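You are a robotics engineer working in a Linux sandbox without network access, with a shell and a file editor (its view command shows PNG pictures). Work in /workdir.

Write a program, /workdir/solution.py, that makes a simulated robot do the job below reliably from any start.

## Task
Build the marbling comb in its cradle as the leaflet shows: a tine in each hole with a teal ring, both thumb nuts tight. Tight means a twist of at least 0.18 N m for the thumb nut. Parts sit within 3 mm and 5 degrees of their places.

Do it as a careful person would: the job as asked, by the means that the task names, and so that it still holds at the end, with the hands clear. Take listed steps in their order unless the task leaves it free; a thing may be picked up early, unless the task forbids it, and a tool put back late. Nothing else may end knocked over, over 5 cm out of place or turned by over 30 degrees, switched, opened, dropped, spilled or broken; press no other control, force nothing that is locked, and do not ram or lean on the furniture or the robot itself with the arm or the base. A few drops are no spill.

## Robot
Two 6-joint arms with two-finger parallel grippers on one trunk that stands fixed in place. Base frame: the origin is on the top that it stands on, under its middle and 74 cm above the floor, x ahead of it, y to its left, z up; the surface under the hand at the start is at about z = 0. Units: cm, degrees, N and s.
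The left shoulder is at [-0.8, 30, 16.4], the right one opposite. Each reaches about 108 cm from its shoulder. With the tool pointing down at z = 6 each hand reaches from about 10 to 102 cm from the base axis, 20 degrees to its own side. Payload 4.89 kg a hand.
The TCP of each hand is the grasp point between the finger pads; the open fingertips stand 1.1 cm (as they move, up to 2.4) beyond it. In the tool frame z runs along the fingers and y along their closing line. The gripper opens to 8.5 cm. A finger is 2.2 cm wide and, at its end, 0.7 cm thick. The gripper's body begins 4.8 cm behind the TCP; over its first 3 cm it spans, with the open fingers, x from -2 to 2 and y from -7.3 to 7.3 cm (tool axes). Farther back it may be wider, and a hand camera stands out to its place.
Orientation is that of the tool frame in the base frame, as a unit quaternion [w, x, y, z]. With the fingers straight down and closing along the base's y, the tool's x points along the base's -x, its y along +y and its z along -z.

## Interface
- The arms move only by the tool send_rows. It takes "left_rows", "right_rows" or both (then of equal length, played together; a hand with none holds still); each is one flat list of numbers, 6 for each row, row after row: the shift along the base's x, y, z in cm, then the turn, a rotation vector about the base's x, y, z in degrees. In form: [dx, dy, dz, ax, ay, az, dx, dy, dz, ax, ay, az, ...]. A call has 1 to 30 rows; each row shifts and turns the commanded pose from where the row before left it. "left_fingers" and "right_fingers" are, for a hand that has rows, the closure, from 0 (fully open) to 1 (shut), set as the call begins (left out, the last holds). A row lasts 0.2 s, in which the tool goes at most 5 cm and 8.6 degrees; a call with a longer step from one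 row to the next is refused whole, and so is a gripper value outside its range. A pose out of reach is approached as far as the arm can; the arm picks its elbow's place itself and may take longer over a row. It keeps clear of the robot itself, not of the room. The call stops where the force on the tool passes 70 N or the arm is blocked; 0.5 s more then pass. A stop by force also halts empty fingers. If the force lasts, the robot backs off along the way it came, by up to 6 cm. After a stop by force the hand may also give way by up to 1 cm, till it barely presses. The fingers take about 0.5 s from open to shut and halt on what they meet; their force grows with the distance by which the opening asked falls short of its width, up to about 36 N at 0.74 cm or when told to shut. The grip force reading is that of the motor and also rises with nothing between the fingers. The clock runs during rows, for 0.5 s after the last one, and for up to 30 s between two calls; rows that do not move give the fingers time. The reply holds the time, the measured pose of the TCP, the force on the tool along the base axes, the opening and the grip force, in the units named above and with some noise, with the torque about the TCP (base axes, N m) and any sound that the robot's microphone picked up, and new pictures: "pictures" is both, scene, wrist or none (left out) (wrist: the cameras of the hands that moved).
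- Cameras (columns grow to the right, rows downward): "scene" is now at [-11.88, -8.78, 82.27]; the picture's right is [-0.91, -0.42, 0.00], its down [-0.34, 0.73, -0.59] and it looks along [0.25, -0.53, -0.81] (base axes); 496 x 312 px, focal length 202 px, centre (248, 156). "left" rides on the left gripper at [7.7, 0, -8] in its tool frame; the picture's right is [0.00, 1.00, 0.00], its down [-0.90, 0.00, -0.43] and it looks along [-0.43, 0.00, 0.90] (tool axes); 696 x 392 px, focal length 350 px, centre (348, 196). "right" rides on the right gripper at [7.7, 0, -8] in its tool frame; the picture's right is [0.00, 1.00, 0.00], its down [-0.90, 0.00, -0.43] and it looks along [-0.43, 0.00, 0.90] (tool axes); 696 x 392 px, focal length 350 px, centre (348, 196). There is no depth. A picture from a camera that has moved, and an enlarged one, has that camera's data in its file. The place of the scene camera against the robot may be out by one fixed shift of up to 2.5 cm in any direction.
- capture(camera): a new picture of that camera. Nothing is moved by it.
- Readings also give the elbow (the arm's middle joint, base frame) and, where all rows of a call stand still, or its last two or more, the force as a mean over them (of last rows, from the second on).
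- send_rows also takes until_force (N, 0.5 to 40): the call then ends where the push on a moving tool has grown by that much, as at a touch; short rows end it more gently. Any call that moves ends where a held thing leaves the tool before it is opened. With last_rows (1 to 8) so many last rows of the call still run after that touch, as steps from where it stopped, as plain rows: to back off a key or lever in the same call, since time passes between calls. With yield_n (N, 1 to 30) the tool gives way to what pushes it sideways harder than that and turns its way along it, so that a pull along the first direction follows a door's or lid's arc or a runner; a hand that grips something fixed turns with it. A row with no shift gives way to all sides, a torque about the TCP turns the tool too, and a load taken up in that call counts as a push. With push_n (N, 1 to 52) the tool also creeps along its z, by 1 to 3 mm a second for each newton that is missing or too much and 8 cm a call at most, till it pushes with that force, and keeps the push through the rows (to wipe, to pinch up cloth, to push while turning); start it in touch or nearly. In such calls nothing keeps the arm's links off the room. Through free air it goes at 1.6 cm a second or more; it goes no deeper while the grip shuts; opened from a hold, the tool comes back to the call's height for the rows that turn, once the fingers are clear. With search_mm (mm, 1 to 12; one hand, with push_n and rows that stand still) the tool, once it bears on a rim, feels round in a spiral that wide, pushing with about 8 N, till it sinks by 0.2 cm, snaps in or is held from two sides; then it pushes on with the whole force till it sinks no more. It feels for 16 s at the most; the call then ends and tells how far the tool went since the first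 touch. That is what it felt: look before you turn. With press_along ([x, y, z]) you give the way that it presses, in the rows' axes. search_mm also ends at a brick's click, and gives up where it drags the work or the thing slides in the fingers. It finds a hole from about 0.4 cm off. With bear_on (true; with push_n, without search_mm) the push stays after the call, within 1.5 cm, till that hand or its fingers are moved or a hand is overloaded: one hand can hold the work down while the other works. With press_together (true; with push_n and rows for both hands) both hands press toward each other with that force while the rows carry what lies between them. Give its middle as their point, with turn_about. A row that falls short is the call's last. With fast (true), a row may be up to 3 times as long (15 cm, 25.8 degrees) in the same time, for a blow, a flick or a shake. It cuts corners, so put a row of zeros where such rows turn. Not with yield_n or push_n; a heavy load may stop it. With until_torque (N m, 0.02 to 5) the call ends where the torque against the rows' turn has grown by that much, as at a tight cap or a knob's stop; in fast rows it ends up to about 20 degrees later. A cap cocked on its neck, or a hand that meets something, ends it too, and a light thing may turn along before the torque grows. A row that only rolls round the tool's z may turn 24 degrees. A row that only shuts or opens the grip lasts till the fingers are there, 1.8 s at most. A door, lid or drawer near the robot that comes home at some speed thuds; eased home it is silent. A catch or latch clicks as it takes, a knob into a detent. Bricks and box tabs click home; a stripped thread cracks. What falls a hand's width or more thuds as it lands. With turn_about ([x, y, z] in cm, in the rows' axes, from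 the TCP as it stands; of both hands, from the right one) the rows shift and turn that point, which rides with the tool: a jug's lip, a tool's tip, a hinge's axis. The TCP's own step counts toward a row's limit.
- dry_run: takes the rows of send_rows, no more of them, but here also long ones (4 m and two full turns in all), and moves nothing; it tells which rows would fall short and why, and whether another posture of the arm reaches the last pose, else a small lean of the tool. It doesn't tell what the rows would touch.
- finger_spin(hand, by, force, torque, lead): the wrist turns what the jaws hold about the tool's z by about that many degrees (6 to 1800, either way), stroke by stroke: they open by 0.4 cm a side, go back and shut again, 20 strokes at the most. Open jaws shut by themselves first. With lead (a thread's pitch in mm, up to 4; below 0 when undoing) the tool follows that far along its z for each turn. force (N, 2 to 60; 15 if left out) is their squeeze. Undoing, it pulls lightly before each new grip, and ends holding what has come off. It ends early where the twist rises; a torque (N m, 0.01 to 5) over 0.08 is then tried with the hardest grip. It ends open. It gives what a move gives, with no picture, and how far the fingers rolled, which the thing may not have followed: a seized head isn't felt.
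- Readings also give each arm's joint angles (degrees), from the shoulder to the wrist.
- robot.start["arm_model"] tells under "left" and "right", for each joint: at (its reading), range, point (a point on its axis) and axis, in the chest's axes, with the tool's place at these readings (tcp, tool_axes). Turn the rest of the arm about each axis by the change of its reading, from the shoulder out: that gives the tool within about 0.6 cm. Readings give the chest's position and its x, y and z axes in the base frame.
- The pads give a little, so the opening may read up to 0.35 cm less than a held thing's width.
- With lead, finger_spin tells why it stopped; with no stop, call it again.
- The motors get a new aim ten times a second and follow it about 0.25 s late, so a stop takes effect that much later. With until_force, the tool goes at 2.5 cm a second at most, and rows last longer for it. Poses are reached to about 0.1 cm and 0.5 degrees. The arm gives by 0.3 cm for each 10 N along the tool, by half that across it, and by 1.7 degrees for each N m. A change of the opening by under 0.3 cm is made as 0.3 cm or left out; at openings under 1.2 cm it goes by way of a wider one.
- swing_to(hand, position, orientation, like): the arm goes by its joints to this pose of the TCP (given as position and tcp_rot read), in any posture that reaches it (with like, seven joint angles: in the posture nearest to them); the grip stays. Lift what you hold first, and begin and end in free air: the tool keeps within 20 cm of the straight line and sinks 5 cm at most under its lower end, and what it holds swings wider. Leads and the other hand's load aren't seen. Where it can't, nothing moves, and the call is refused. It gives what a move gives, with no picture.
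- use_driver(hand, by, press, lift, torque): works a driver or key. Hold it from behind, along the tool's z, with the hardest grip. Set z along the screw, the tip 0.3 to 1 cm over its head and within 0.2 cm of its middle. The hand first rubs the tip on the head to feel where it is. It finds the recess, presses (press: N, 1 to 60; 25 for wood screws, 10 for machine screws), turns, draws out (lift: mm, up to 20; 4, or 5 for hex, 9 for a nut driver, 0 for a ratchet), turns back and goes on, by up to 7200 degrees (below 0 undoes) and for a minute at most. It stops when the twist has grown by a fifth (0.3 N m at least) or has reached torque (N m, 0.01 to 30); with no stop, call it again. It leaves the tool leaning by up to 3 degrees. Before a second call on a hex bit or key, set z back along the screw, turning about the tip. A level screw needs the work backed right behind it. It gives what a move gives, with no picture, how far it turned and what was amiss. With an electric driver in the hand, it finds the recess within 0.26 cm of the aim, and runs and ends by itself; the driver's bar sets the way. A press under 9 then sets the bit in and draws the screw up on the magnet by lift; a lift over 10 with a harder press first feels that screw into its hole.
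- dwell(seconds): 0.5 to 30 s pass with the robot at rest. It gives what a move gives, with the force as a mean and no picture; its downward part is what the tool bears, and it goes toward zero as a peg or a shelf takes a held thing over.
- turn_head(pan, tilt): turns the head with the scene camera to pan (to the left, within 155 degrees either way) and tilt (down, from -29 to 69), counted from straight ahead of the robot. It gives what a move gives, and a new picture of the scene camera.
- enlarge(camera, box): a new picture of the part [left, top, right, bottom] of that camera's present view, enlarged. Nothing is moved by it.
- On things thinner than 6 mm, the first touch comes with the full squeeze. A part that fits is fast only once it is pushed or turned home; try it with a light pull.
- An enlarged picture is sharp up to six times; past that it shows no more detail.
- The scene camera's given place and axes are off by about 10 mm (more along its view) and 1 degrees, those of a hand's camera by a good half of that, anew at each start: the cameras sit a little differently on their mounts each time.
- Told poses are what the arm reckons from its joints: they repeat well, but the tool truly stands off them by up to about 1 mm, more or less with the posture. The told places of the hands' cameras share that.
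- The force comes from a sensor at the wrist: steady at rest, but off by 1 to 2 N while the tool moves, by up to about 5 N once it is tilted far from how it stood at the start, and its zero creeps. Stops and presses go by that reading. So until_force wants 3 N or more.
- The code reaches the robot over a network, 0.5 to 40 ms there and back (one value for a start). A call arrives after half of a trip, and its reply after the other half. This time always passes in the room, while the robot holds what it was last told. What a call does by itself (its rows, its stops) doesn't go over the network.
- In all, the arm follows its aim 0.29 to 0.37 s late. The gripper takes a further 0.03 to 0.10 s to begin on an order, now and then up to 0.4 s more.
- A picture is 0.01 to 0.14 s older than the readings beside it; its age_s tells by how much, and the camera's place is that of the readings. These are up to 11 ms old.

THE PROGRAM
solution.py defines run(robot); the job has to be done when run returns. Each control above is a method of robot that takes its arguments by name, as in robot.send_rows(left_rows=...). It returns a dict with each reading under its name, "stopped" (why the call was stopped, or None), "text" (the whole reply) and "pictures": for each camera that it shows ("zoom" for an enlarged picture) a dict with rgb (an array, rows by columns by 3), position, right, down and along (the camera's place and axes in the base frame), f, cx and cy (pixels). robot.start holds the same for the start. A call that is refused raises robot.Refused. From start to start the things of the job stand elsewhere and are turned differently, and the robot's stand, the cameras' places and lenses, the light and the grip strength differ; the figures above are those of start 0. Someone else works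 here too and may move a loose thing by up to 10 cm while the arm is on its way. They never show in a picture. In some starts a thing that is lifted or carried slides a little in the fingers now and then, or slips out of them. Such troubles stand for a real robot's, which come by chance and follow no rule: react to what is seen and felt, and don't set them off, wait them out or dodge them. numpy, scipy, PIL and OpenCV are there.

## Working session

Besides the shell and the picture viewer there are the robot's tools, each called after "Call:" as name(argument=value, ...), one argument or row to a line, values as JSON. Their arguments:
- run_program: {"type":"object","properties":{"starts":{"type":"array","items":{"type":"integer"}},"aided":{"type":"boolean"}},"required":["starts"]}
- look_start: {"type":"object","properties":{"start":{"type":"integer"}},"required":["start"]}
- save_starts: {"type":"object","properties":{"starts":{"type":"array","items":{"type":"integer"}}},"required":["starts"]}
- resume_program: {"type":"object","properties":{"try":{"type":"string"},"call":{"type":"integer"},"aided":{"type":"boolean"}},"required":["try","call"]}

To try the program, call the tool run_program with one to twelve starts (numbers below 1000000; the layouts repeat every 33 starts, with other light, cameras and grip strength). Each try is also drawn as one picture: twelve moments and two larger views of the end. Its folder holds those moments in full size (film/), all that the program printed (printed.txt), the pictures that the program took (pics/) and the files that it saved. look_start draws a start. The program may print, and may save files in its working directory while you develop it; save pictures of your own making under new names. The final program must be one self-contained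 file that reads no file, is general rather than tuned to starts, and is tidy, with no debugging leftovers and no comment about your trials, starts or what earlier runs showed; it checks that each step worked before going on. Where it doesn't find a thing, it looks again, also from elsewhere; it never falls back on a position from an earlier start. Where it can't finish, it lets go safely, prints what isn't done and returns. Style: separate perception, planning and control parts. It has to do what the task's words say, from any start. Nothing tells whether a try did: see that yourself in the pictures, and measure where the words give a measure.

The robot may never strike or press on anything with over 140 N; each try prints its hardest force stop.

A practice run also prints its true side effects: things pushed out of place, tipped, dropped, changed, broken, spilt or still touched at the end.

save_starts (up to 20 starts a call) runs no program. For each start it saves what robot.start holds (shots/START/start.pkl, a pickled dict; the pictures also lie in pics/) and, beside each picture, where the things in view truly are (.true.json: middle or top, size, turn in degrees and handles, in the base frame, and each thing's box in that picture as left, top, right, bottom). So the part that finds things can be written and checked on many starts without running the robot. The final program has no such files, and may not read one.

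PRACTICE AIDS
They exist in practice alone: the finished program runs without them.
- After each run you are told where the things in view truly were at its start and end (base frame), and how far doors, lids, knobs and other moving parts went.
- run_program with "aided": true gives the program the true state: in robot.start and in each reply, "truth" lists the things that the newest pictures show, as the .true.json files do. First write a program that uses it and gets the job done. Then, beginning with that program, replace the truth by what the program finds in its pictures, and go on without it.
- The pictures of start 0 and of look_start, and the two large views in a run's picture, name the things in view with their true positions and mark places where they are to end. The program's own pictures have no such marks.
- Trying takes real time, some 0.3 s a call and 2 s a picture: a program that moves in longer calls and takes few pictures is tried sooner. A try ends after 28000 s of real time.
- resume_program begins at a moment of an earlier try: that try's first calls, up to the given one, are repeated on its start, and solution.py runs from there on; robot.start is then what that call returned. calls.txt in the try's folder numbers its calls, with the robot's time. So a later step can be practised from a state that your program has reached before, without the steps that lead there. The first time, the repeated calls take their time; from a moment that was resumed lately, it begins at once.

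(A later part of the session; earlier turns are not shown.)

```bash
cd /workdir/dev; wc -l parts/*.py; cat mk.sh build.sh hook.py devhook.py; cat parts/10_geometry.py parts/20_robot.py parts/30_parts.py
```

```text
   203 parts/10_geometry.py
   139 parts/20_robot.py
   271 parts/30_parts.py
   277 parts/40_perception.py
   117 parts/45_stock.py
    42 parts/46_checks.py
   384 parts/50_planning.py
   212 parts/60_control.py
   551 parts/70_job.py
  2196 total
#!/bin/sh
cd /workdir/dev; sh build.sh; (cat sol.py; echo; echo "OPTIONS = dict($1)"; cat hook.py) > ../solution.py; python3 -m py_compile ../solution.py
#!/bin/sh
cat /workdir/dev/parts/*.py > /workdir/dev/sol.py


_run = run
def run(robot):
    import sys, traceback, pickle, time, builtins, os, json
    sys.path.insert(0, '/workdir/dev')
    from rec import Rec
    import devhook
    np.set_printoptions(suppress=True, linewidth=200, precision=2)
    robot = Rec(robot)
    def dev_print(*a):
        line = ' '.join(map(str, a))
        robot.out.write('## ' + line + '\n')
        if not line.startswith('   ') and not line[:1].isdigit():
            builtins.print(f"[{robot.n}] {line}")
    G = _run.__globals__
    G['print'] = dev_print
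    try:
        devhook.install(G, robot, OPTIONS)
        _run(robot)
    except devhook.Stop as stop:
        dev_print('STOP', stop)
    except Exception:
        dev_print(traceback.format_exc()[-900:])
    dev_print('END', robot.state['time'], 'cpu', round(time.process_time()))
    robot.save()
"""Development only: snapshots of the job's state, cut-short runs, resuming."""
import pickle, numpy as np
class Stop(BaseException): pass
def dump(G, job, extra=()):
    w = job.world; things = list(w.things) + [p for p in extra if p not in w.things]
    for t in list(things):
        if t.base is not None and t.base not in things: things.append(t.base)
    return dict(things=[(t.kind.name, t.local, things.index(t.base) if t.base else None, t in w.things) for t in things],
                extra=[things.index(p) for p in extra], bare=w.bare, mounts={k: v.copy() for k, v in job.body.mounts.items()},
                rest=job.planner.rest, holes=job.holes, state={k: v for k, v in job.body.state.items() if k not in ('pictures',)})
def restore(G, job, snap):
    K = {k.name: k for k in list(G['WANTED']) + [G['TINE']]}
    things = [G['Thing'](K[n], l) for n, l, b, _ in snap['things']]
    for t, (_, _, b, _) in zip(things, snap['things']): t.base = None if b is None else things[b]
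    job.world.things = [t for t, s in zip(things, snap['things']) if s[3]]
    job.world.bare, job.planner.rest, job.holes = snap['bare'], snap['rest'], snap['holes']
    for k, v in snap['mounts'].items(): job.body.mounts[k][:] = v
    return [things[k] for k in snap['extra']]
def install(G, robot, opt):
    Job, Carrier, Scout = G['Job'], G['Carrier'], G['Scout']; box = {}; snaps = {}
    def snap(tag, extra=()):
        snaps[(robot.n, tag)] = dump(G, box['job'], extra); pickle.dump(snaps, open('snaps.pkl', 'wb'))
    init = Job.__init__
    def job_init(self, r): init(self, r); box['job'] = self
    Job.__init__ = job_init
    def wrap(cls, name, before):
        f = getattr(cls, name)
        def g(self, *a, **k): before(self, *a, **k); return f(self, *a, **k)
        setattr(cls, name, g)
    wrap(Carrier, 'carry', lambda self, part, *a, **k: snap('carry', [part]))
    wrap(G['Tightener'], 'at', lambda self, *a: snap('screw'))
    wrap(Job, 'clear_hands', lambda self: snap('end'))
    def at_find(self, part, seats, near):
        snap('find', [part])
        if opt.get('stop_at_drop') and part not in self.world.things:
            poses = []; pts = np.array(near) * [1, 1, 0] + G['dots']([-10, 0, 10], [-10, 0, 10], 1)
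            for _ in range(4):
                v = self.mover.look_at(pts, 32, unlike=poses); poses.append(self.body.pose(v.side))
            raise Stop('dropped ' + part.kind.name + ' near ' + str(np.round(near, 1)))
    wrap(Scout, 'find', at_find)
    if opt.get('no_screw'):
        def stop(self, *a): raise Stop('nuts placed')
        G['Tightener'].run_down = stop
    if opt.get('extra'): exec(open(opt['extra']).read(), dict(G=G, robot=robot, opt=opt, box=box, snap=snap, Stop=Stop, restore=restore, np=np, pickle=pickle))
"""Builds the marbling comb in its cradle: spine, tines, handle bar, thumb nuts.

Sections: geometry, robot model, parts, perception, planning, control, job.
Units are cm, degrees, N and N m.  A pose is a 4 x 4 matrix in the base frame;
most functions also take whole arrays of poses.
"""

from contextlib import contextmanager
from dataclasses import dataclass, field
from functools import cache

import cv2
import numpy as np
from scipy.ndimage import gaussian_filter1d, map_coordinates
from scipy.optimize import linear_sum_assignment
from scipy.sparse.csgraph import dijkstra
from scipy.spatial import ConvexHull
from scipy.spatial.transform import Rotation


class Failure(Exception):
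    """A step did not work out."""


class Moved(Failure):
    """A thing is no longer where it was seen."""


class Dropped(Failure):
    """The held part has left the fingers."""


# =============================================================================
# Geometry
# =============================================================================

UP = np.array([0.0, 0.0, 1.0])


def vec(x, y, z):
    return np.stack(np.broadcast_arrays(x, y, z), -1).astype(float)


def dot(a, b):
    return np.einsum("...i,...i->...", a, b)


def norm(a):
    return np.sqrt(dot(a, a))


def unit(a):
    return a / (norm(a)[..., None] + 1e-12)


def frame(axes, origin):
    shape = np.broadcast_shapes(np.shape(axes)[:-2], np.shape(origin)[:-1])
    pose = np.zeros(shape + (4, 4))
    pose[..., :3, :3], pose[..., :3, 3], pose[..., 3, 3] = axes, origin, 1.0
    return pose


def shift(x=0.0, y=0.0, z=0.0):
    return frame(np.eye(3), vec(x, y, z))


def twist(step):
    """The pose for a shift and a rotation vector, six numbers in all."""
    step = np.asarray(step, float)
    turns = Rotation.from_rotvec(step[..., 3:].reshape(-1, 3), degrees=True)
    return frame(turns.as_matrix().reshape(step.shape[:-1] + (3, 3)), step[..., :3])


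def turn(x=0.0, y=0.0, z=0.0):
    rotation = vec(x, y, z)
    return twist(np.concatenate([0 * rotation, rotation], -1))


def flat(x, y, yaw=0.0, z=0.0):
    """An upright pose."""
    return shift(x, y, z) @ turn(z=yaw)


def inverse(pose):
    return np.linalg.inv(pose)


def origin(pose):
    return pose[..., :3, 3]


def yaw_of(pose):
    return np.degrees(np.arctan2(pose[..., 1, 0], pose[..., 0, 0]))


def tilt_of(pose):
    return np.degrees(np.arccos(np.clip(pose[..., 2, 2], -1, 1)))


def carry(pose, points):
    """Points (n x 3) given in a frame, as seen from outside it."""
    return np.asarray(points, float) @ np.swapaxes(pose[..., :3, :3], -1, -2) + pose[..., None, :3, 3]


def step_between(start, end):
    """Shift and rotation vector, in base axes, that lead from one pose to another."""
    axes = end[..., :3, :3] @ np.swapaxes(start[..., :3, :3], -1, -2)
    rotation = Rotation.from_matrix(axes.reshape(-1, 3, 3)).as_rotvec(degrees=True)
    return np.concatenate([origin(end) - origin(start), rotation.reshape(axes.shape[:-1])], -1)


def between(start, end, fractions):
    """Poses on the straight way from start to end."""
    steps = np.asarray(fractions)[:, None] * step_between(start, end)
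    return frame(twist(steps)[:, :3, :3] @ start[:3, :3], origin(start) + steps[:, :3])


def grid(*axes):
    """Every combination of the given values, one flat array for each axis."""
    return [a.ravel() for a in np.meshgrid(*axes, indexing="ij")]


def segment_distance(a, b, c, d):
    """Distance between the segments a-b and c-d."""
    u, v, w = b - a, d - c, a - c
    uu, uv, vv, uw, vw = dot(u, u) + 1e-9, dot(u, v), dot(v, v) + 1e-9, dot(u, w), dot(v, w)
    s = np.clip((uv * vw - vv * uw) / (uu * vv - uv * uv + 1e-9), 0, 1)
    t = np.clip((uv * s + vw) / vv, 0, 1)
    s = np.clip((uv * t - uw) / uu, 0, 1)
    return norm(w + s[..., None] * u - t[..., None] * v)


@dataclass
class Capsules:
    """Rounded rods from a to b (... x k x 3) with k radii."""

    a: np.ndarray
    b: np.ndarray
    radius: np.ndarray

    @classmethod
    def of(cls, rods):
        ends = np.broadcast_arrays(*[np.asarray(end, float) for rod in rods for end in rod[:2]])
        return cls(np.stack(ends[0::2], -2), np.stack(ends[1::2], -2), np.array([rod[2] for rod in rods], float))

    def rods(self):
        return [(self.a[..., k, :], self.b[..., k, :], r) for k, r in enumerate(self.radius)]

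    def __add__(self, other):
        return Capsules.of(self.rods() + other.rods())

    def __getitem__(self, index):
        return Capsules(self.a[..., index, :], self.b[..., index, :], self.radius[index])

    def moved(self, pose):
        return Capsules(carry(pose, self.a), carry(pose, self.b), self.radius)

    def gaps(self, other):
        """For each of these rods, the gap to the nearest of the other ones."""
        distance = segment_distance(self.a[..., :, None, :], self.b[..., :, None, :],
                                    other.a[..., None, :, :], other.b[..., None, :, :])
        return (distance - other.radius).min(-1) - self.radius

    def spheres(self):
        """Centres and radii of balls strung closely along the rods."""
        centres, radii = [], []
        for a, b, radius in self.rods():
            count = int(np.ceil(np.nanmax(norm(b - a), initial=0.0) / max(radius, 0.6))) + 1
            centres.append(a[..., None, :] + np.linspace(0, 1, count)[:, None] * (b - a)[..., None, :])
            radii += [radius] * count
        return np.concatenate(centres, -2), np.array(radii)


@dataclass
class Box:
    """A block with its middle at pose and the given half sizes."""

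    pose: np.ndarray
    half: np.ndarray

    @classmethod
    def standing(cls, length, width, bottom, top, x=0.0, y=0.0):
        return cls(shift(x, y, (bottom + top) / 2), np.array([length, width, top - bottom]) / 2)

    def moved(self, pose):
        return Box(pose @ self.pose, self.half)

    def local(self, points):
        return (points - origin(self.pose)) @ self.pose[:3, :3]

    def distance(self, points):
        over = np.abs(self.local(points)) - self.half
        return norm(np.maximum(over, 0)) + np.minimum(over.max(-1), 0)

    def blocks(self, eye, points):
        """Whether the block lies between the eye and each point."""
        start = self.local(eye)
        way = self.local(points) - start + 1e-9
        near, far = (-self.half - start) / way, (self.half - start) / way
        enter, leave = np.minimum(near, far).max(-1), np.maximum(near, far).min(-1)
        return (enter < leave) & (leave > 0) & (enter < 1)


# =============================================================================
# Robot model
# =============================================================================

SIDES = ("left", "right")
OTHER = {"left": "right", "right": "left"}
FULL_OPENING = 8.5
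CAMERA = frame(np.array([[0, -0.902, -0.431], [1, 0, 0], [0, -0.431, 0.902]]), [7.7, 0, -8])
HEAD_COLUMN = Capsules.of([((0, 0, 0), (0, 0, 4.7), 4.5), ((-7, 0, 9), (4, 0, 9), 1.5),
                           ((0, 0, 10), (-14, 0, 70), 1.0), ((-4, 0, 10), (-14.5, 0, 70), 1.5),
                           ((-13, 0, 76), (-13, 0, 84), 10.0)])
KEEP_OUT = 1.0  # the robot's own control holds its links this far apart, or up to 1.2 more


def finger_reach(opening):
    """How far the fingertips stand beyond the TCP."""
    return float(np.interp(opening, [0, 1.3, 2.5, 4.25, 6.5, 8.5], [2.42, 2.45, 2.39, 2.24, 1.8, 1.12]))


def finger_boxes(opening):
    """The fingers and the links behind them, in the tool frame."""
    tip, side = finger_reach(opening), opening / 2
    return [box for s in (-1, 1) for box in (
        Box.standing(2.2, 0.75, tip - 4.0, tip, y=s * (side + 0.375)),
        Box.standing(2.2, 1.6, tip - 6.0, tip - 1.8, y=s * (side + 0.8)),
        Box.standing(3.9, 5.6, -9.0, tip - 5.0, y=s * (side / 2 + 3.2)))]


def hand_shape(opening):
    """The hand at its true size, in the tool frame: the four fingertip rods first."""
    tip, side = finger_reach(opening), opening / 2
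    span = 4.6 + 0.12 * opening
    rods = [((x, s * (side + 0.37), tip - 0.37), (x, s * (side + 0.37), tip - 2.4), 0.42)
            for s in (-1, 1) for x in (-0.73, 0.73)]
    for s in (-1, 1):
        rods += [((0, s * (side + 0.7), tip - 2.8), (0, s * (side + 1.4), tip - 5.2), 1.2),
                 ((0, s * (side + 1.4), tip - 5.8), (0, s * span, -6.5), 1.9)]
    rods += [((0, -span, -7.5), (0, span, -7.5), 2.0), ((0, 0, -9.6), (0, 0, -14), 5.4),
             ((7.9, -1, -10), (7.9, 1, -10), 2.6)]
    return Capsules.of(rods)


def hand_keep_out(opening):
    """The hand as the robot's own control keeps it clear of the robot."""
    span, side, tip = 4.1 + 0.24 * opening, opening / 2, finger_reach(opening) - 1.6
    return Capsules.of([((0, 0, -14), (0, 0, -9.9), 4.3), ((0, -span, -6.2), (0, span, -6.2), 1.2),
                        ((0, side + 1, -4), (0, side, tip), 0.7), ((0, -side - 1, -4), (0, -side, tip), 0.7),
                        ((7.9, 0, -10.5), (7.9, 0, -10.5), 1.2)])


class Arm:
    """Kinematics and shape of one arm, elbow up and wrist over the hand.

    The left arm mirrors the right one, so both are reckoned as a right arm.
    """

    SHOULDER = np.array([6.0, -42.0, 16.4])
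    UPPER, FORE, OFFSET, LINK, HAND = 42.5, 39.2, 13.4, 10.0, 24.2
    LOWEST = np.array([-170.0, -95, 2, -66, -170, -175])
    HIGHEST = np.array([170.0, 112, 164, 273, 170, 175])
    # Links: foot, column, shoulder, its bulge, upper arm, elbow, forearm and three at the wrist.
    SOLID = np.array([9.5, 6.3, 7.3, 7.8, 5.0, 6.9, 3.8, 5.4, 3.9, 4.3])  # radii at which they bump into things
    VISIBLE = np.array([7.6, 6.0, 6.0, 5.0, 5.0, 6.0, 4.0, 4.2, 4.2, 4.2])
    ROOT, MOVING, WRIST, SHOULDERS, OUTER = slice(0, 5), slice(2, None), slice(7, None), slice(2, 4), slice(4, None)

    def __init__(self, side):
        self.mirror = np.array([1.0, 1.0 if side == "right" else -1.0, 1.0])
        self.foot = self.SHOULDER * self.mirror * [1, 1, 0]

    @staticmethod
    def _axes(heading, pitch):
        """Directions aside from the arm's plane, and forward and down in it."""
        ahead, aside = vec(np.cos(heading), np.sin(heading), 0), vec(-np.sin(heading), np.cos(heading), 0)
        cos, sin = np.cos(pitch)[..., None], np.sin(pitch)[..., None]
        return aside, cos * ahead - sin * UP, -sin * ahead - cos * UP

    def _chain(self, joints):
        q = np.radians(np.moveaxis(np.asarray(joints, float), -1, 0))
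        elbow = self.SHOULDER - self.UPPER * self._axes(q[0], q[1])[2]
        wrist = elbow - self.FORE * self._axes(q[0], q[1] + q[2])[2]
        aside, forward, down = self._axes(q[0], q[1] + q[2] - q[3])
        cos5, sin5, cos6, sin6 = (f(a)[..., None] for a in q[4:] for f in (np.cos, np.sin))
        z = sin5 * down + cos5 * aside
        x = sin6 * (sin5 * aside - cos5 * down) - cos6 * forward
        return elbow, wrist, aside, forward, x, z

    def pose(self, joints):
        _, wrist, aside, forward, x, z = self._chain(joints)
        place = wrist + self.OFFSET * aside + self.LINK * forward + self.HAND * z
        x, z = x * self.mirror, z * self.mirror
        return frame(np.stack([x, np.cross(z, x), z], -1), place * self.mirror)

    def joints(self, pose):
        """The joint angles for a pose of the TCP; not-a-number where it is out of reach."""
        x, z = pose[..., :3, 0] * self.mirror, pose[..., :3, 2] * self.mirror
        reach = origin(pose) * self.mirror - self.HAND * z - self.SHOULDER
        with np.errstate(invalid="ignore", divide="ignore"):
            heading = np.arctan2(reach[..., 1], reach[..., 0]) - np.arcsin(self.OFFSET / norm(reach[..., :2]))
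            heading = (heading + np.pi) % (2 * np.pi) - np.pi
            aside, ahead, _ = self._axes(heading, np.zeros_like(heading))
            pitch = np.arctan2(-dot(z, ahead), -z[..., 2])
            _, forward, down = self._axes(heading, pitch)
            q5 = np.arccos(np.clip(dot(z, aside), -1, 1))
            q6 = np.arctan2(dot(x, aside) * np.sin(q5) - dot(x, down) * np.cos(q5), -dot(x, forward))
            wrist = reach - self.LINK * forward
            out, up = dot(wrist, ahead), wrist[..., 2]
            q3 = np.arccos((out ** 2 + up ** 2 - self.UPPER ** 2 - self.FORE ** 2) / (2 * self.UPPER * self.FORE))
            q2 = np.arctan2(out, up) - np.arctan2(self.FORE * np.sin(q3), self.UPPER + self.FORE * np.cos(q3))
        return np.degrees(np.stack([heading, q2, q3, q2 + q3 - pitch, q5, q6], -1))

    def links(self, joints, radii=SOLID):
        elbow, wrist, aside, forward, _, z = self._chain(joints)
        shoulder, turning = self.SHOULDER, wrist + self.OFFSET * aside
        hand, root, along = turning + self.LINK * forward, shoulder + 13.8 * aside, unit(elbow - shoulder)
        ends = [(shoulder - 16.4 * UP, shoulder - 12.6 * UP), (shoulder - 16 * UP, shoulder + 1.5 * UP),
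                (shoulder + 3.8 * aside, shoulder + 15.8 * aside), (root - along, root + 3 * along),
                (root, elbow + 13.8 * aside),
                (elbow + 2.7 * aside, elbow + 16 * aside), (elbow + 0.7 * aside, wrist + 0.7 * aside),
                (wrist - 1.3 * aside, wrist + 12.7 * aside), (turning - forward, hand + forward),
                (hand - 1.8 * z, hand + 8.2 * z)]
        return Capsules.of([(a * self.mirror, b * self.mirror, r) for (a, b), r in zip(ends, radii)])

    def slack(self, joints):
        """About how many cm the arm stands from its joint stops and singular postures."""
        _, wrist, _, forward, _, _ = self._chain(joints)
        out = dot(wrist + self.LINK * forward - self.SHOULDER, self._axes(np.radians(joints[..., 0]), np.zeros(()))[1])
        stops = np.minimum(joints - self.LOWEST, self.HIGHEST - joints).min(-1)
        return np.min([(stops - 1.5) / 1.5, (joints[..., 2] - 14) / 5, (60 - np.abs(joints[..., 4] - 90)) / 4,
                       (out - 7) / 2], 0)


ARMS = {side: Arm(side) for side in SIDES}


def tool_axes(yaw, lean):
    """Fingers down, the camera facing along yaw; then leant so that the fingers point that way."""
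    return turn(z=yaw) @ turn(y=180 - np.asarray(lean, float))


# =============================================================================
# Parts
# =============================================================================

SEAT_HEIGHT, GUIDE_HEIGHT = 4.8, 1.0  # the cradle bears the spine at this height, between guides
SPINE_TOP, BAR_TOP = 1.4, 1.2
STUD_X, STUD_TOP = 10.4, 4.8
SHANK, HEAD, TINE_TOP = 4.8, 5.3, 5.8
LYING_TILT = 6.5  # of a tine that lies on its tip and its head
HOLDER_FLOOR, HOLDER_TOP = 0.4, 2.8
NUT_TOP = 1.4
NUT_CATCH = 0.6  # how far a nut slips over its stud before the thread begins
BAR_SEAT = SPINE_TOP + TINE_TOP - SHANK  # the bar lies on the tines' heads
NUT_DOWN = BAR_SEAT + BAR_TOP
PITCH, FACE = 0.1, 45.0  # of the thread; from one face of the nut to the next
HOLES = [(x, y) for x in np.arange(-7.5, 8, 3) for y in (-0.9, 0.9)]
HOLDER_HOLES = [(x, 0.0) for x in (-4.0, 0.0, 4.0)]
STUDS = (-STUD_X, STUD_X)


def oblong(length, width, z, x=0.0, y=0.0):
    return vec(x + length / 2 * np.array([1, 1, -1, -1]), y + width / 2 * np.array([1, -1, -1, 1]), z)


def circle(radius, z, x=0.0, y=0.0, count=24):
    angles = np.arange(count) * 2 * np.pi / count
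    return vec(x + radius * np.cos(angles), y + radius * np.sin(angles), z)


def dots(xs, ys, z):
    return vec(*grid(xs, ys), z)


def rim(length, width, z, spacing):
    """Points round an oblong."""
    xs, ys = (np.linspace(-size / 2, size / 2, int(size / spacing) + 2) for size in (length, width))
    return np.concatenate([dots(xs[1:-1], ys[[0, -1]], z), dots(xs[[0, -1]], ys, z)])


class Solid:
    """A convex piece or a flat mark whose outline is looked for in pictures.

    The cue names what sets it off from what lies around it; a telling outline has to show.
    """

    def __init__(self, cue, *layers, telling=True):
        self.cue, self.corners, self.telling = cue, np.concatenate(layers), telling


@dataclass
class Marks:
    """Points of a thing at rest that have a paint (weight over 0), or beside it that have not (below 0)."""

    paint: str
    points: np.ndarray
    weight: float
    unseen: float = np.nan  # what a point that is out of sight counts for, if it counts


@dataclass
class Hold:
    """How a part is handled."""

    width: float  # between the pads
    opening: float
    lowest: float  # height of the fingertips on the part
    offsets: tuple  # from its middle, along it
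    touch: float  # a push that tells that it has met something
    rods: Capsules  # its shape while carried


@dataclass(eq=False)
class Kind:
    name: str
    size: float  # half its length
    period: float  # it looks the same after a turn by this much; 0 if it is round
    solids: list
    boxes: list
    marks: list = field(default_factory=list)
    hold: Hold = None
    rest: np.ndarray = field(default_factory=shift)  # its pose as it lies on the table
    chance: float = 0.72  # a picture may bear out so much of its outlines by chance

    def headings(self, step):
        """The ways that it can be turned as it lies on the table."""
        return np.arange(0, 360 if tilt_of(self.rest) > 1 else self.period or step, step)


def plank_rods(z):
    return [((-11.4, y, z), (11.4, y, z), z + 0.1) for y in (-1.35, 0, 1.35)]


PLANK_DOTS = [0, -3, 3, -6, 6, -9, 9, -11.3, 11.3], [0, -1.2, 1.2]

SPINE = Kind(
    "spine", 12.0, 180,
    solids=[Solid("warm", oblong(24, 4, 0), oblong(24, 4, SPINE_TOP))]
    + [Solid("dark", circle(0.22, SPINE_TOP, x, y), telling=False) for x, y in HOLES]
    + [Solid("cool", circle(0.74, SPINE_TOP, x, y), telling=False) for x, y in HOLES]
    + [Solid("cool", circle(0.3, SPINE_TOP, x), circle(0.3, STUD_TOP - 0.15, x), circle(0.18, STUD_TOP, x),
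             telling=False) for x in STUDS],
    boxes=[Box.standing(24, 4, 0, SPINE_TOP)] + [Box.standing(0.6, 0.6, SPINE_TOP, STUD_TOP, x) for x in STUDS],
    marks=[Marks("wood", dots(*PLANK_DOTS, SPINE_TOP), 1.0), Marks("wood", rim(26.4, 6.4, 0.7, 3), -1.0),
           Marks("teal", vec(*np.transpose(HOLES), SPINE_TOP), 1.0)],
    hold=Hold(4.0, 5.6, 0.25, (0, -2.5, 2.5), 12.0, Capsules.of(
        plank_rods(SPINE_TOP / 2) + [((x, 0, SPINE_TOP), (x, 0, STUD_TOP - 0.3), 0.4) for x in STUDS])))

BAR = Kind(
    "handle bar", 12.0, 180,
    solids=[Solid("warm", oblong(24, 4, 0), oblong(24, 4, BAR_TOP)),
            Solid("any", oblong(10.8, 2.2, BAR_TOP), oblong(10.8, 2.2, 3.3), oblong(10.2, 1.6, 3.6), telling=False)]
    + [Solid("dark", circle(0.36, BAR_TOP, x), telling=False) for x in STUDS],
    boxes=[Box.standing(24, 4, 0, BAR_TOP), Box.standing(10.8, 2.2, BAR_TOP, 3.6)],
    marks=[Marks("walnut", dots(*PLANK_DOTS, BAR_TOP), 1.0), Marks("walnut", rim(26.4, 6.4, 0.6, 3), -1.0)],
    hold=Hold(2.2, 4.2, BAR_TOP + 0.4, (0, -2.0, 2.0), 8.0, Capsules.of(
        plank_rods(BAR_TOP / 2) + [((-4.4, 0, 2.5), (4.4, 0, 2.5), 1.2)])))

NUT = Kind(
    "thumb nut", 1.3, 0,
    solids=[Solid("warm", circle(1.21, 0.35), circle(1.3, 0.45), circle(1.3, NUT_TOP - 0.1), circle(1.21, NUT_TOP)),
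            Solid("dark", circle(0.34, NUT_TOP))],
    boxes=[Box.standing(2.5, 2.5, 0, NUT_TOP)],
    marks=[Marks("brass", circle(0.8, 1.0, count=8), 1.0), Marks("brass", circle(2.4, 0.7, count=10), -1.0)],
    hold=Hold(2.6, 3.8, 0.25, (0,), 6.0, Capsules.of([((0, 0, 0.7), (0, 0, 0.7), 1.4)])))

TINE = Kind(
    "tine", 2.9, 0,
    solids=[Solid("any", circle(0.6, SHANK), circle(0.6, TINE_TOP - 0.1), circle(0.5, TINE_TOP)),
            Solid("any", circle(0.08, 0), circle(0.2, 0.5), circle(0.2, SHANK)),
            Solid("any", circle(0.51, TINE_TOP), telling=False)],
    boxes=[Box.standing(1.15, 1.15, SHANK, TINE_TOP), Box.standing(0.4, 0.4, 0, SHANK)],
    marks=[Marks("gleam", dots([0, -0.3, 0.4], [0, -0.25, 0.25], 1.2), 0.5),
           Marks("metal", np.linspace((1.0, 0, 0.55), (4.8, 0, 0.15), 9), 0.5),
           Marks("clutter", dots([1.5, 2.5, 3.5, 4.5], [-1.0, 1.0], 0.1), -0.6, 0.6),
           Marks("clutter", np.concatenate([dots([-0.3, 0.3], [-1.5, 1.5], 0.3), dots([-1.7, 6.2], [-0.5, 0, 0.5], 0.1)]),
                 -0.6, 0.4)],
    hold=Hold(1.2, 2.4, SHANK - 0.1, (0,), 4.0, Capsules.of([((0, 0, 0.3), (0, 0, HEAD), 0.4)])),
    rest=shift(z=0.655) @ turn(y=LYING_TILT - 90) @ turn(z=180) @ shift(z=-HEAD), chance=0.58)

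HOLDER = Kind(
    "tine holder", 5.8, 180,
    solids=[Solid("warm", oblong(11.6, 5.4, 0), oblong(11.6, 5.4, HOLDER_TOP))],
    boxes=[Box.standing(11.6, 5.4, 0, HOLDER_TOP)],
    marks=[Marks("wood", dots([-2, 2, -5, 5], [0, -1.9, 1.9], HOLDER_TOP), 1.0),
           Marks("wood", rim(14.6, 8.4, 1.4, 2.5), -1.0)])

GUIDES = [guide for s in (-1, 1) for guide in (
    (0.8, 5.8, s * 12.45, 0), (2.8, 0.8, s * 10.6, -2.45), (2.8, 0.8, s * 10.6, 2.45))]
CRADLE = Kind(
    "cradle", 14.5, 180,
    solids=[Solid("dark", oblong(28.95, 8, 0), oblong(28.95, 8, 0.95))]
    + [Solid("cool", oblong(length, width, SEAT_HEIGHT, x, y), oblong(length, width, SEAT_HEIGHT + 0.55, x, y),
             oblong(length - 0.5, width - 0.5, SEAT_HEIGHT + GUIDE_HEIGHT, x, y)) for length, width, x, y in GUIDES]
    + [Solid("light", circle(0.36, 1.0, x, y), telling=False) for x in (-13.72, 13.72) for y in (-3, 3)],
    boxes=[Box.standing(29, 8, 0, 1.0)] + [Box.standing(3.6, 5.8, 1.0, SEAT_HEIGHT, x) for x in (-11.05, 11.05)]
    + [Box.standing(length, width, SEAT_HEIGHT, SEAT_HEIGHT + GUIDE_HEIGHT, x, y) for length, width, x, y in GUIDES],
    marks=[Marks("slate", dots([0, -4, 4, -8, 8, -13, 13], [0, -3, 3], 1.0), 1.0),
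           Marks("slate", rim(32, 11, 0.4, 4), -1.0),
           Marks("blue", np.concatenate([dots([-12.45, 12.45], [-2, 0, 2], 5.4),
                                         dots([-11.2, -10, 10, 11.2], [-2.45, 2.45], 5.4)]), 1.0)])


def on_board(*points):
    """Points of the leaflet's page, from the middle of its foot."""
    return carry(BOARD, vec(*np.transpose(points), 0))


BOARD = shift(y=-9.9) @ turn(x=60)
LEAFLET = Kind(
    "leaflet", 21.0, 360,
    solids=[Solid("paper", on_board((-21, 0.7), (21, 0.7), (21, 30.7), (-21, 30.7)), telling=False),
            Solid("dark", on_board((5.8, 5.1), (19.6, 5.1), (19.6, 8.9), (5.8, 8.9))),
            Solid("dark", on_board((-9.4, 7), (2.8, 4), (4.3, 6.3), (3, 8.9), (-0.1, 10.2), (-4.8, 11.1), (-8, 10.6))),
            Solid("dark", on_board((-19.6, 20.6), (-11.5, 18.7), (-10.6, 20.3), (-11.4, 21.4), (-19, 22.8)),
                  telling=False)],
    boxes=[Box.standing(42, 30.7, -4, 0, y=15.35).moved(BOARD), Box.standing(42, 10.6, 0, 15, y=4.4)],
    marks=[Marks("ink", on_board((10, 7), (15, 7), (6.8, 7), (18.6, 7), (12.5, 5.9), (12.5, 8.1), (-7.5, 7.4), (-4, 6.7),
                                 (1.5, 5.4), (-2.5, 9.5), (-18.3, 21.2), (-15, 20.4), (-12, 20)), 1.0),
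           Marks("ink", on_board((8, 3), (13, 3), (18, 3), (8, 11), (13, 11), (18, 11), (-7, 4), (-2, 3), (2, 12),
                                 (-5, 13), (-11, 8), (-17, 17), (-12, 16.5), (-14, 24), (3, 16), (12, 16)), -1.0)],
    chance=0.6)


@dataclass(eq=False)
class Thing:
    """Something on the table; it moves along with the thing that it sits in."""

    kind: Kind
    local: np.ndarray
    base: "Thing" = None

    @property
    def pose(self):
        return self.local if self.base is None else self.base.pose @ self.local

    def put(self, pose):
        self.local = pose if self.base is None else inverse(self.base.pose) @ pose

    def boxes(self):
        return [box.moved(self.pose) for box in self.kind.boxes]

    def middle(self):
        return origin(self.pose @ self.kind.boxes[0].pose)


@dataclass
class Seat:
    """A place for a part: in a base or, without one, on the table."""

    base: Thing
    local: np.ndarray
    depth: float = 0.0  # how far the part sinks into it
    falls: tuple = (0.0,)  # the last of that way, which it may go by itself where the fingers have no room

    @property
    def pose(self):
        return self.local if self.base is None else self.base.pose @ self.local


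def holder_seats(holder):
    return [Seat(holder, shift(x, y, HOLDER_FLOOR), HOLDER_TOP - HOLDER_FLOOR, (0.15, 0.45))
            for x, y in HOLDER_HOLES]


def spine_seat(cradle):
    return Seat(cradle, shift(z=SEAT_HEIGHT), GUIDE_HEIGHT)


def tine_seats(spine, holes):
    return [Seat(spine, shift(x, y, SPINE_TOP - SHANK), SHANK, (0.45, 0.95, 1.35)) for x, y in holes]


def bar_seat(spine):
    return Seat(spine, shift(z=BAR_SEAT), STUD_TOP - BAR_SEAT)


def nut_seats(spine):
    return [Seat(spine, shift(x, 0, STUD_TOP - NUT_CATCH), NUT_CATCH) for x in STUDS]


class World:
    """What is known to stand on the table."""

    def __init__(self):
        self.things = []
        self.bare = np.zeros((0, 3))  # points, 1 cm apart, at which nothing unknown stands

    def all(self, kind):
        return [thing for thing in self.things if thing.kind is kind]

    def boxes(self, but=()):
        return [box for thing in self.things if thing not in but for box in thing.boxes()]

    @contextmanager
    def supposing(self, without=(), added=()):
        things = self.things
        self.things = [thing for thing in things if thing not in without] + list(added)
        try:
            yield
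        finally:
            self.things = things

    def supposing_built(self, parts):
        """The world with these parts in the place of those of their kinds."""
        return self.supposing([thing for part in parts for thing in self.all(part.kind)], parts)

    def occupant(self, seat):
        return next((thing for thing in self.things if thing.base is seat.base
                     and norm(origin(thing.local) - origin(seat.local)) < 1.0), None)
```

```bash
cd /workdir/dev; cat parts/40_perception.py
```

```text
# =============================================================================
# Perception
# =============================================================================

# Paints as log(red / green) and log(blue / green) against the grey of the table, and their spreads.
PAINTS = {"wood": (0.24, -0.46, 0.14, 0.2), "walnut": (0.38, -0.22, 0.16, 0.14), "brass": (0.22, -1.0, 0.24, 0.34),
          "teal": (-0.8, -0.03, 0.4, 0.2), "blue": (-0.55, 0.36, 0.28, 0.18), "grey": (0.0, 0.0, 0.13, 0.17),
          "steel": (0.0, 0.0, 0.2, 0.25)}
LEAST_STEP = {"warm": 0.16, "cool": 0.16, "dark": 0.16, "light": 0.14, "paper": 0.08, "any": 0.08}
SIGHT = 90.0  # things are looked for up to this far from the camera
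ON_TABLE = np.array([3.0, 3.0, 1e-3, 1e-3, 1e-3, 30.0])  # how far a fit may move a thing, for each freedom
UNCALIBRATED = np.array([3.0, 3.0, 0.7, 1.0, 1.0, 30.0])
ANY_WAY = np.array([1.0, 1.0, 1.0, 5.0, 5.0, 5.0])
NEARLY_KNOWN = np.array([0.2, 0.2, 0.15, 0.4, 0.4, 0.5])
AS_GRIPPED = np.array([0.12, 0.1, 0.015, 1.2, 1.2, 0.6])
SLID = np.array([0.5, 0.1, 0.3, 1.2, 6.0, 0.6])
PADS = (0, 0, 1.7)  # where the pads bear on a part, in the tool frame
MOUNT_ERROR = np.array([0.5, 0.5, 0.5, 0.6, 0.6, 0.6])
WANTED = {LEAFLET: 1, CRADLE: 1, SPINE: 1, HOLDER: 2, BAR: 1, NUT: 2}
LEAST_WORTH = 0.09


class View:
    """One picture, with the place of its camera and the pieces of the robot that stand before it."""

    def __init__(self, side, picture, mount, fingers, links, whole=None):
        axes = Rotation.from_matrix(np.stack([picture[key] for key in ("right", "down", "along")], 1))
        self.told = frame(axes.as_matrix(), np.array(picture["position"], float))
        self.focal, self.centre = picture["f"], np.array([picture["cx"], picture["cy"]]) - 0.5
        self.side, self.mount, self.fingers, self.links = side, mount, fingers, links
        self.colours = cv2.GaussianBlur(picture["rgb"].astype(np.float32), (0, 0), 0.7)
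        logs = np.log(self.colours + 10)
        self.size = np.array(logs.shape[1::-1])
        light, tint = logs.mean(-1), logs[..., ::2] - logs[..., 1:2]
        if whole is None:
            grey = (norm(tint) < 0.2) & (light > np.quantile(light, 0.3))
            self.table = (np.median(light[grey]), np.median(tint[grey], 0)) if grey.any() else (light.mean(), 0)
        else:
            self.table = whole.table
        self.light, self.tint = light - self.table[0], tint - self.table[1]

    @property
    def pose(self):
        return self.told @ twist(self.mount)

    def project(self, points, mount=None):
        camera = self.pose if mount is None else self.told @ twist(mount)
        local = (points - origin(camera)) @ camera[:3, :3]
        return local[..., :2] / np.maximum(local[..., 2:], 0.1) * self.focal + self.centre

    def ground(self, pixels, z):
        """The points at height z that these pixels look at."""
        rays = vec(*np.moveaxis((pixels - self.centre) / self.focal, -1, 0), 1) @ self.pose[:3, :3].T
        return origin(self.pose) + rays * ((z - self.pose[2, 3]) / np.minimum(rays[..., 2], -1e-3))[..., None]

    def scale(self, points):
        """Pixels for each cm at these points."""
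        return self.focal / np.maximum((points - origin(self.pose)) @ self.pose[:3, 2], 1)

    def sees(self, points, boxes=()):
        eye, pixels = origin(self.pose), self.project(points)
        seen = ((pixels > 3) & (pixels < self.size - 4)).all(-1)
        seen[seen] = ~hidden(eye, points[seen], self.fingers + list(boxes), self.links)
        return seen

    def sample(self, image, pixels):
        flat_pixels = pixels.reshape(-1, 2)
        x, y = (np.clip(flat_pixels[:, k], 0, self.size[k] - 1) for k in (0, 1))
        return map_coordinates(image, [y, x], order=1).reshape(pixels.shape[:-1])

    def paint(self, name):
        """For each pixel, how like that paint it is, from 0 to 1."""
        if name == "slate":
            return self.paint("grey") * np.clip((-0.25 - self.light) / 0.25, 0, 1)
        if name in ("metal", "gleam"):
            shades = np.clip(128 + 80 * self.light, 0, 255).astype(np.uint8)
            over = shades - cv2.medianBlur(shades, int(1.8 * self.focal / self.pose[2, 3]) * 2 + 1).astype(float)
            return self.paint("steel") * np.clip((np.abs(over) if name == "metal" else over) / 16, 0, 1)
        if name == "clutter":
            return np.maximum(0.8 * self.paint("metal"), 1 - self.paint("grey") * np.clip(3 - 5 * np.abs(self.light), 0, 1))
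        if name == "ink":
            return np.clip((-0.25 - self.light) / 0.3, 0, 1)
        red, blue, red_spread, blue_spread = PAINTS[name]
        off = ((self.tint[..., 0] - red) / red_spread) ** 2 + ((self.tint[..., 1] - blue) / blue_spread) ** 2
        return np.exp(-0.25 * off ** 2)

    def cue(self, name):
        """Pictures in which a solid with that cue is higher than its surroundings."""
        warmth = self.tint[..., 0] - self.tint[..., 1]
        return {"warm": [warmth], "cool": [-warmth], "dark": [-self.light], "light": [self.light],
                "paper": [self.light + warmth], "any": [self.light, 0.7 * warmth]}[name]


def hidden(eye, points, boxes, links):
    """Whether a box or a link of the robot lies between the eye and each point."""
    near = points + 0.2 * unit(eye - points)
    behind = (segment_distance(eye[..., None, :], near[..., None, :], links.a, links.b) < links.radius).any(-1)
    for box in boxes:
        behind |= box.blocks(eye, near)
    return behind


@dataclass
class Trace:
    """Points on the outlines of a thing, and where a picture shows an edge for them."""

    view: View
    points: np.ndarray
    normals: np.ndarray
    pixels: np.ndarray
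    found: np.ndarray
    telling: np.ndarray
    in_view: float

    def misfit(self, pose, mount=None):
        return dot(self.view.project(carry(pose, self.points), mount) - self.pixels, self.normals)

    def shown(self, pose):
        """The share of the telling outlines in view that the picture bears out; ends count as much as sides."""
        allowed = np.maximum(1.3, 0.06 * self.view.scale(carry(pose, self.points)))
        agrees = self.found & (np.abs(self.misfit(pose)) < allowed)
        lengthwise = unit(np.diff(self.view.project(carry(pose, [(0, 0, 0), (1, 0, 0)])), axis=0))
        ends = np.abs(dot(self.normals, lengthwise)) > 0.7
        groups = [agrees[self.telling & these] for these in (ends, ~ends)]
        weights = [min(len(group), 8) for group in groups]
        return sum(group.mean() * w for group, w in zip(groups, weights) if w) / max(sum(weights), 1)


def outline(view, solid, pose):
    """Points along a solid's outline, in its own frame, with the outward direction in the picture."""
    pixels = view.project(carry(pose, solid.corners))
    hull = cv2.convexHull(pixels.astype(np.float32), returnPoints=False).ravel()
    ends = np.roll(hull, -1)
    sides = pixels[ends] - pixels[hull]
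    way = np.concatenate([[0], np.cumsum(norm(sides))])
    count = int(np.clip(way[-1] / 5, 8, 160))
    along = (np.arange(count) + 0.5) / count * way[-1]
    side = np.clip(np.searchsorted(way, along) - 1, 0, len(hull) - 1)
    part = ((along - way[side]) / (norm(sides)[side] + 1e-9))[:, None]
    points = solid.corners[hull[side]] * (1 - part) + solid.corners[ends[side]] * part
    normals = unit(sides[side][:, ::-1] * [1, -1])
    return points, normals * np.sign(dot(normals, pixels[hull[side]] - pixels[hull].mean(0)))[:, None]


def find_edges(view, cue, pixels, normals, reach):
    """For each pixel the clearest edge of that cue along its normal, within reach pixels."""
    offsets = np.arange(-np.ceil(reach) - 4, np.ceil(reach) + 4.1, 0.5)
    lines = pixels[:, None] + offsets[:, None] * normals[:, None]
    lines = lines + np.array([-1.5, 0, 1.5])[:, None, None, None] * (normals[:, ::-1] * [1, -1])[:, None]

    def falls(images):
        return np.stack([-8 * gaussian_filter1d(view.sample(image, lines).mean(0), 1.6, order=1, mode="nearest")
                         for image in images], -1)

    def best_peak(curves, around, width):
        near = (offsets[1:-1] - around) / width
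        peaks = (curves[:, 1:-1] >= curves[:, :-2]) & (curves[:, 1:-1] > curves[:, 2:]) & (np.abs(near) <= 1)
        liking = peaks * np.clip(curves[:, 1:-1], 0, None) * np.exp(-near ** 2)
        best = liking.argmax(1) + 1
        before, at, after = (curves[np.arange(len(best)), best + k] for k in (-1, 0, 1))
        exact = offsets[best] + 0.25 * (before - after) / np.minimum(before - 2 * at + after, -1e-6)
        return exact, at * (liking.max(1) > 0)

    steps = falls(view.cue(cue))
    rough, step = best_peak(norm(steps) if cue == "any" else steps[..., 0], 0, reach)
    exact, contrast = best_peak(norm(falls(np.moveaxis(view.colours, -1, 0))), rough[:, None], 2.5)
    found = step > LEAST_STEP[cue]
    return pixels + (found * np.where(contrast > 0, exact, rough))[:, None] * normals, found


def trace(view, kind, pose, error, boxes=(), solids=None):
    """Looks for a thing's outlines within error cm of where the pose puts them."""
    solids = [solid for solid in solids or kind.solids
              if solid.telling or np.ptp(solid.corners, axis=0).max() > 1.6 * error]
    outlines = [outline(view, solid, pose) for solid in solids]
    points, normals = (np.concatenate(column) for column in zip(*outlines))
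    owner = np.repeat(np.arange(len(solids)), [len(line[0]) for line in outlines])
    cues, telling = (np.array([getattr(solid, key) for solid in solids])[owner] for key in ("cue", "telling"))
    places = carry(pose, points)
    own = [Box(pose @ box.pose, box.half * (1 if kind.period else [0.85, 0.85, 1]) - 0.1) for box in kind.boxes]
    seen = view.sees(places, own + list(boxes))
    reach = max(2.5, error * np.median(view.scale(places)))
    pixels, found = view.project(places), np.zeros(len(points), bool)
    for cue in set(cues[seen]):
        these = seen & (cues == cue)
        pixels[these], found[these] = find_edges(view, cue, pixels[these], normals[these], reach)
    in_view = seen[telling].mean() if telling.any() else seen.mean()
    return Trace(view, points[seen], normals[seen], pixels[seen], found[seen], telling[seen], in_view)


@dataclass
class Fit:
    kind: Kind
    pose: np.ndarray
    shown: float  # share of the outlines in view that the pictures bear out
    in_view: float
    traces: list

    @property
    def worth(self):
        """How much this fit speaks for the thing being there."""
        return (self.shown - self.kind.chance) * self.in_view ** 2 if self.in_view > 0.4 else 0.0


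def fit(views, kind, guess, error, freedom=ON_TABLE, boxes=(), pivot=None, solids=None):
    """Moves a thing's pose till its outlines lie on the pictures' edges.

    The freedoms are those of the pivot, a frame in the thing's own; if none is given, of the table under it.
    """
    pivot = inverse(kind.rest) if pivot is None else pivot
    if not kind.period and abs((guess @ pivot)[:3, 2] @ guess[:3, 2]) > 0.99:
        freedom = freedom * [1, 1, 1, 1, 1, 1e-3]

    def posed(x):
        return guess @ pivot @ twist(x * freedom) @ inverse(pivot)

    x = np.zeros(6)
    for reach in np.geomspace(error, min(error, 0.12), 5):
        traces = [trace(view, kind, posed(x), reach, boxes, solids) for view in views]
        noise = [max(0.5, 0.25 * reach * view.scale(origin(guess))) for view in views]

        def misfits(x):
            pose = posed(x)
            return np.concatenate([t.misfit(pose)[t.found] / n for t, n in zip(traces, noise)])

        x = robust_solve(misfits, x)[0]
    pose = posed(x)
    traces = [trace(view, kind, pose, min(error, 0.12), boxes, solids) for view in views]
    weights = [t.telling.sum() + 1e-6 for t in traces]
    shown = np.average([t.shown(pose) for t in traces], weights=weights)
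    return Fit(kind, pose, shown, max(t.in_view for t in traces), traces)


def robust_solve(misfits, x):
    """Least squares that discounts outliers; each unknown is expected within 1 of 0. Also gives the covariance."""
    for _ in range(4):
        now = misfits(x)
        slopes = np.stack([(misfits(x + 1e-4 * axis) - now) / 1e-4 for axis in np.eye(len(x))], 1)
        weighted = slopes.T / (1 + (now / 2) ** 2) ** 2 / 4
        spread = np.linalg.inv(weighted @ slopes + np.eye(len(x)))
        x = x - spread @ (weighted @ now + x)
    return x, spread


def propose(view, kind, boxes, z=0.0, count=4):
    """Rough poses at which the picture has a thing's paints, each with its score."""
    step, turning = (0.15, 3.0) if kind is TINE else (min(1.0, kind.size / 3), np.clip(70 / kind.size, 5, 10))
    anchor = kind.marks[0].points[0]
    columns, rows = (np.arange(2, size, 4) for size in view.size)
    pixels = np.stack(grid(columns, rows), -1).astype(float)
    places = view.ground(pixels, z + anchor[2])
    clear = view.sees(places, boxes) & (norm(places - origin(view.pose)) < SIGHT)
    clear_image = cv2.resize(clear.reshape(len(columns), -1).T.astype(np.uint8), tuple(view.size.tolist()),
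                             interpolation=cv2.INTER_NEAREST)
    blur = 0.25 * step * view.focal / view.pose[2, 3]
    paints = {marks.paint: cv2.GaussianBlur(view.paint(marks.paint), (0, 0), blur) for marks in kind.marks}
    seeds = places[clear & (view.sample(paints[kind.marks[0].paint], pixels) > 0.3)]
    seeds = vec(*(np.unique(np.round(seeds[:, :2] / step), axis=0) * step).T, z + anchor[2])
    yaws = kind.headings(turning)
    scores = np.zeros((len(yaws), len(seeds)))
    for marks in kind.marks:
        image = np.where(clear_image > 0, paints[marks.paint], marks.unseen)
        image[[0, -1]] = image[:, [0, -1]] = marks.unseen
        least = 0.75 * len(marks.points) if marks.weight > 0 else 1
        for row, yaw in zip(scores, yaws):
            at = view.project(seeds[:, None] + carry(turn(z=yaw), marks.points - anchor))
            at = np.clip(at + 0.5, 0, view.size - 1).astype(int)
            values = image[at[..., 1], at[..., 0]]
            row += marks.weight * np.nansum(values, 1) / np.maximum(np.isfinite(values).sum(1), least)
    poses = []
    while len(poses) < count and scores.max(initial=0) > 0.4:
        yaw, seed = np.unravel_index(scores.argmax(), scores.shape)
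        poses.append((shift(*seeds[seed]) @ turn(z=yaws[yaw]) @ shift(*-anchor) @ kind.rest, scores[yaw, seed]))
        scores[:, norm(seeds - seeds[seed]) < np.clip(kind.size / 2, 2.5, 6)] = 0
    return poses
```

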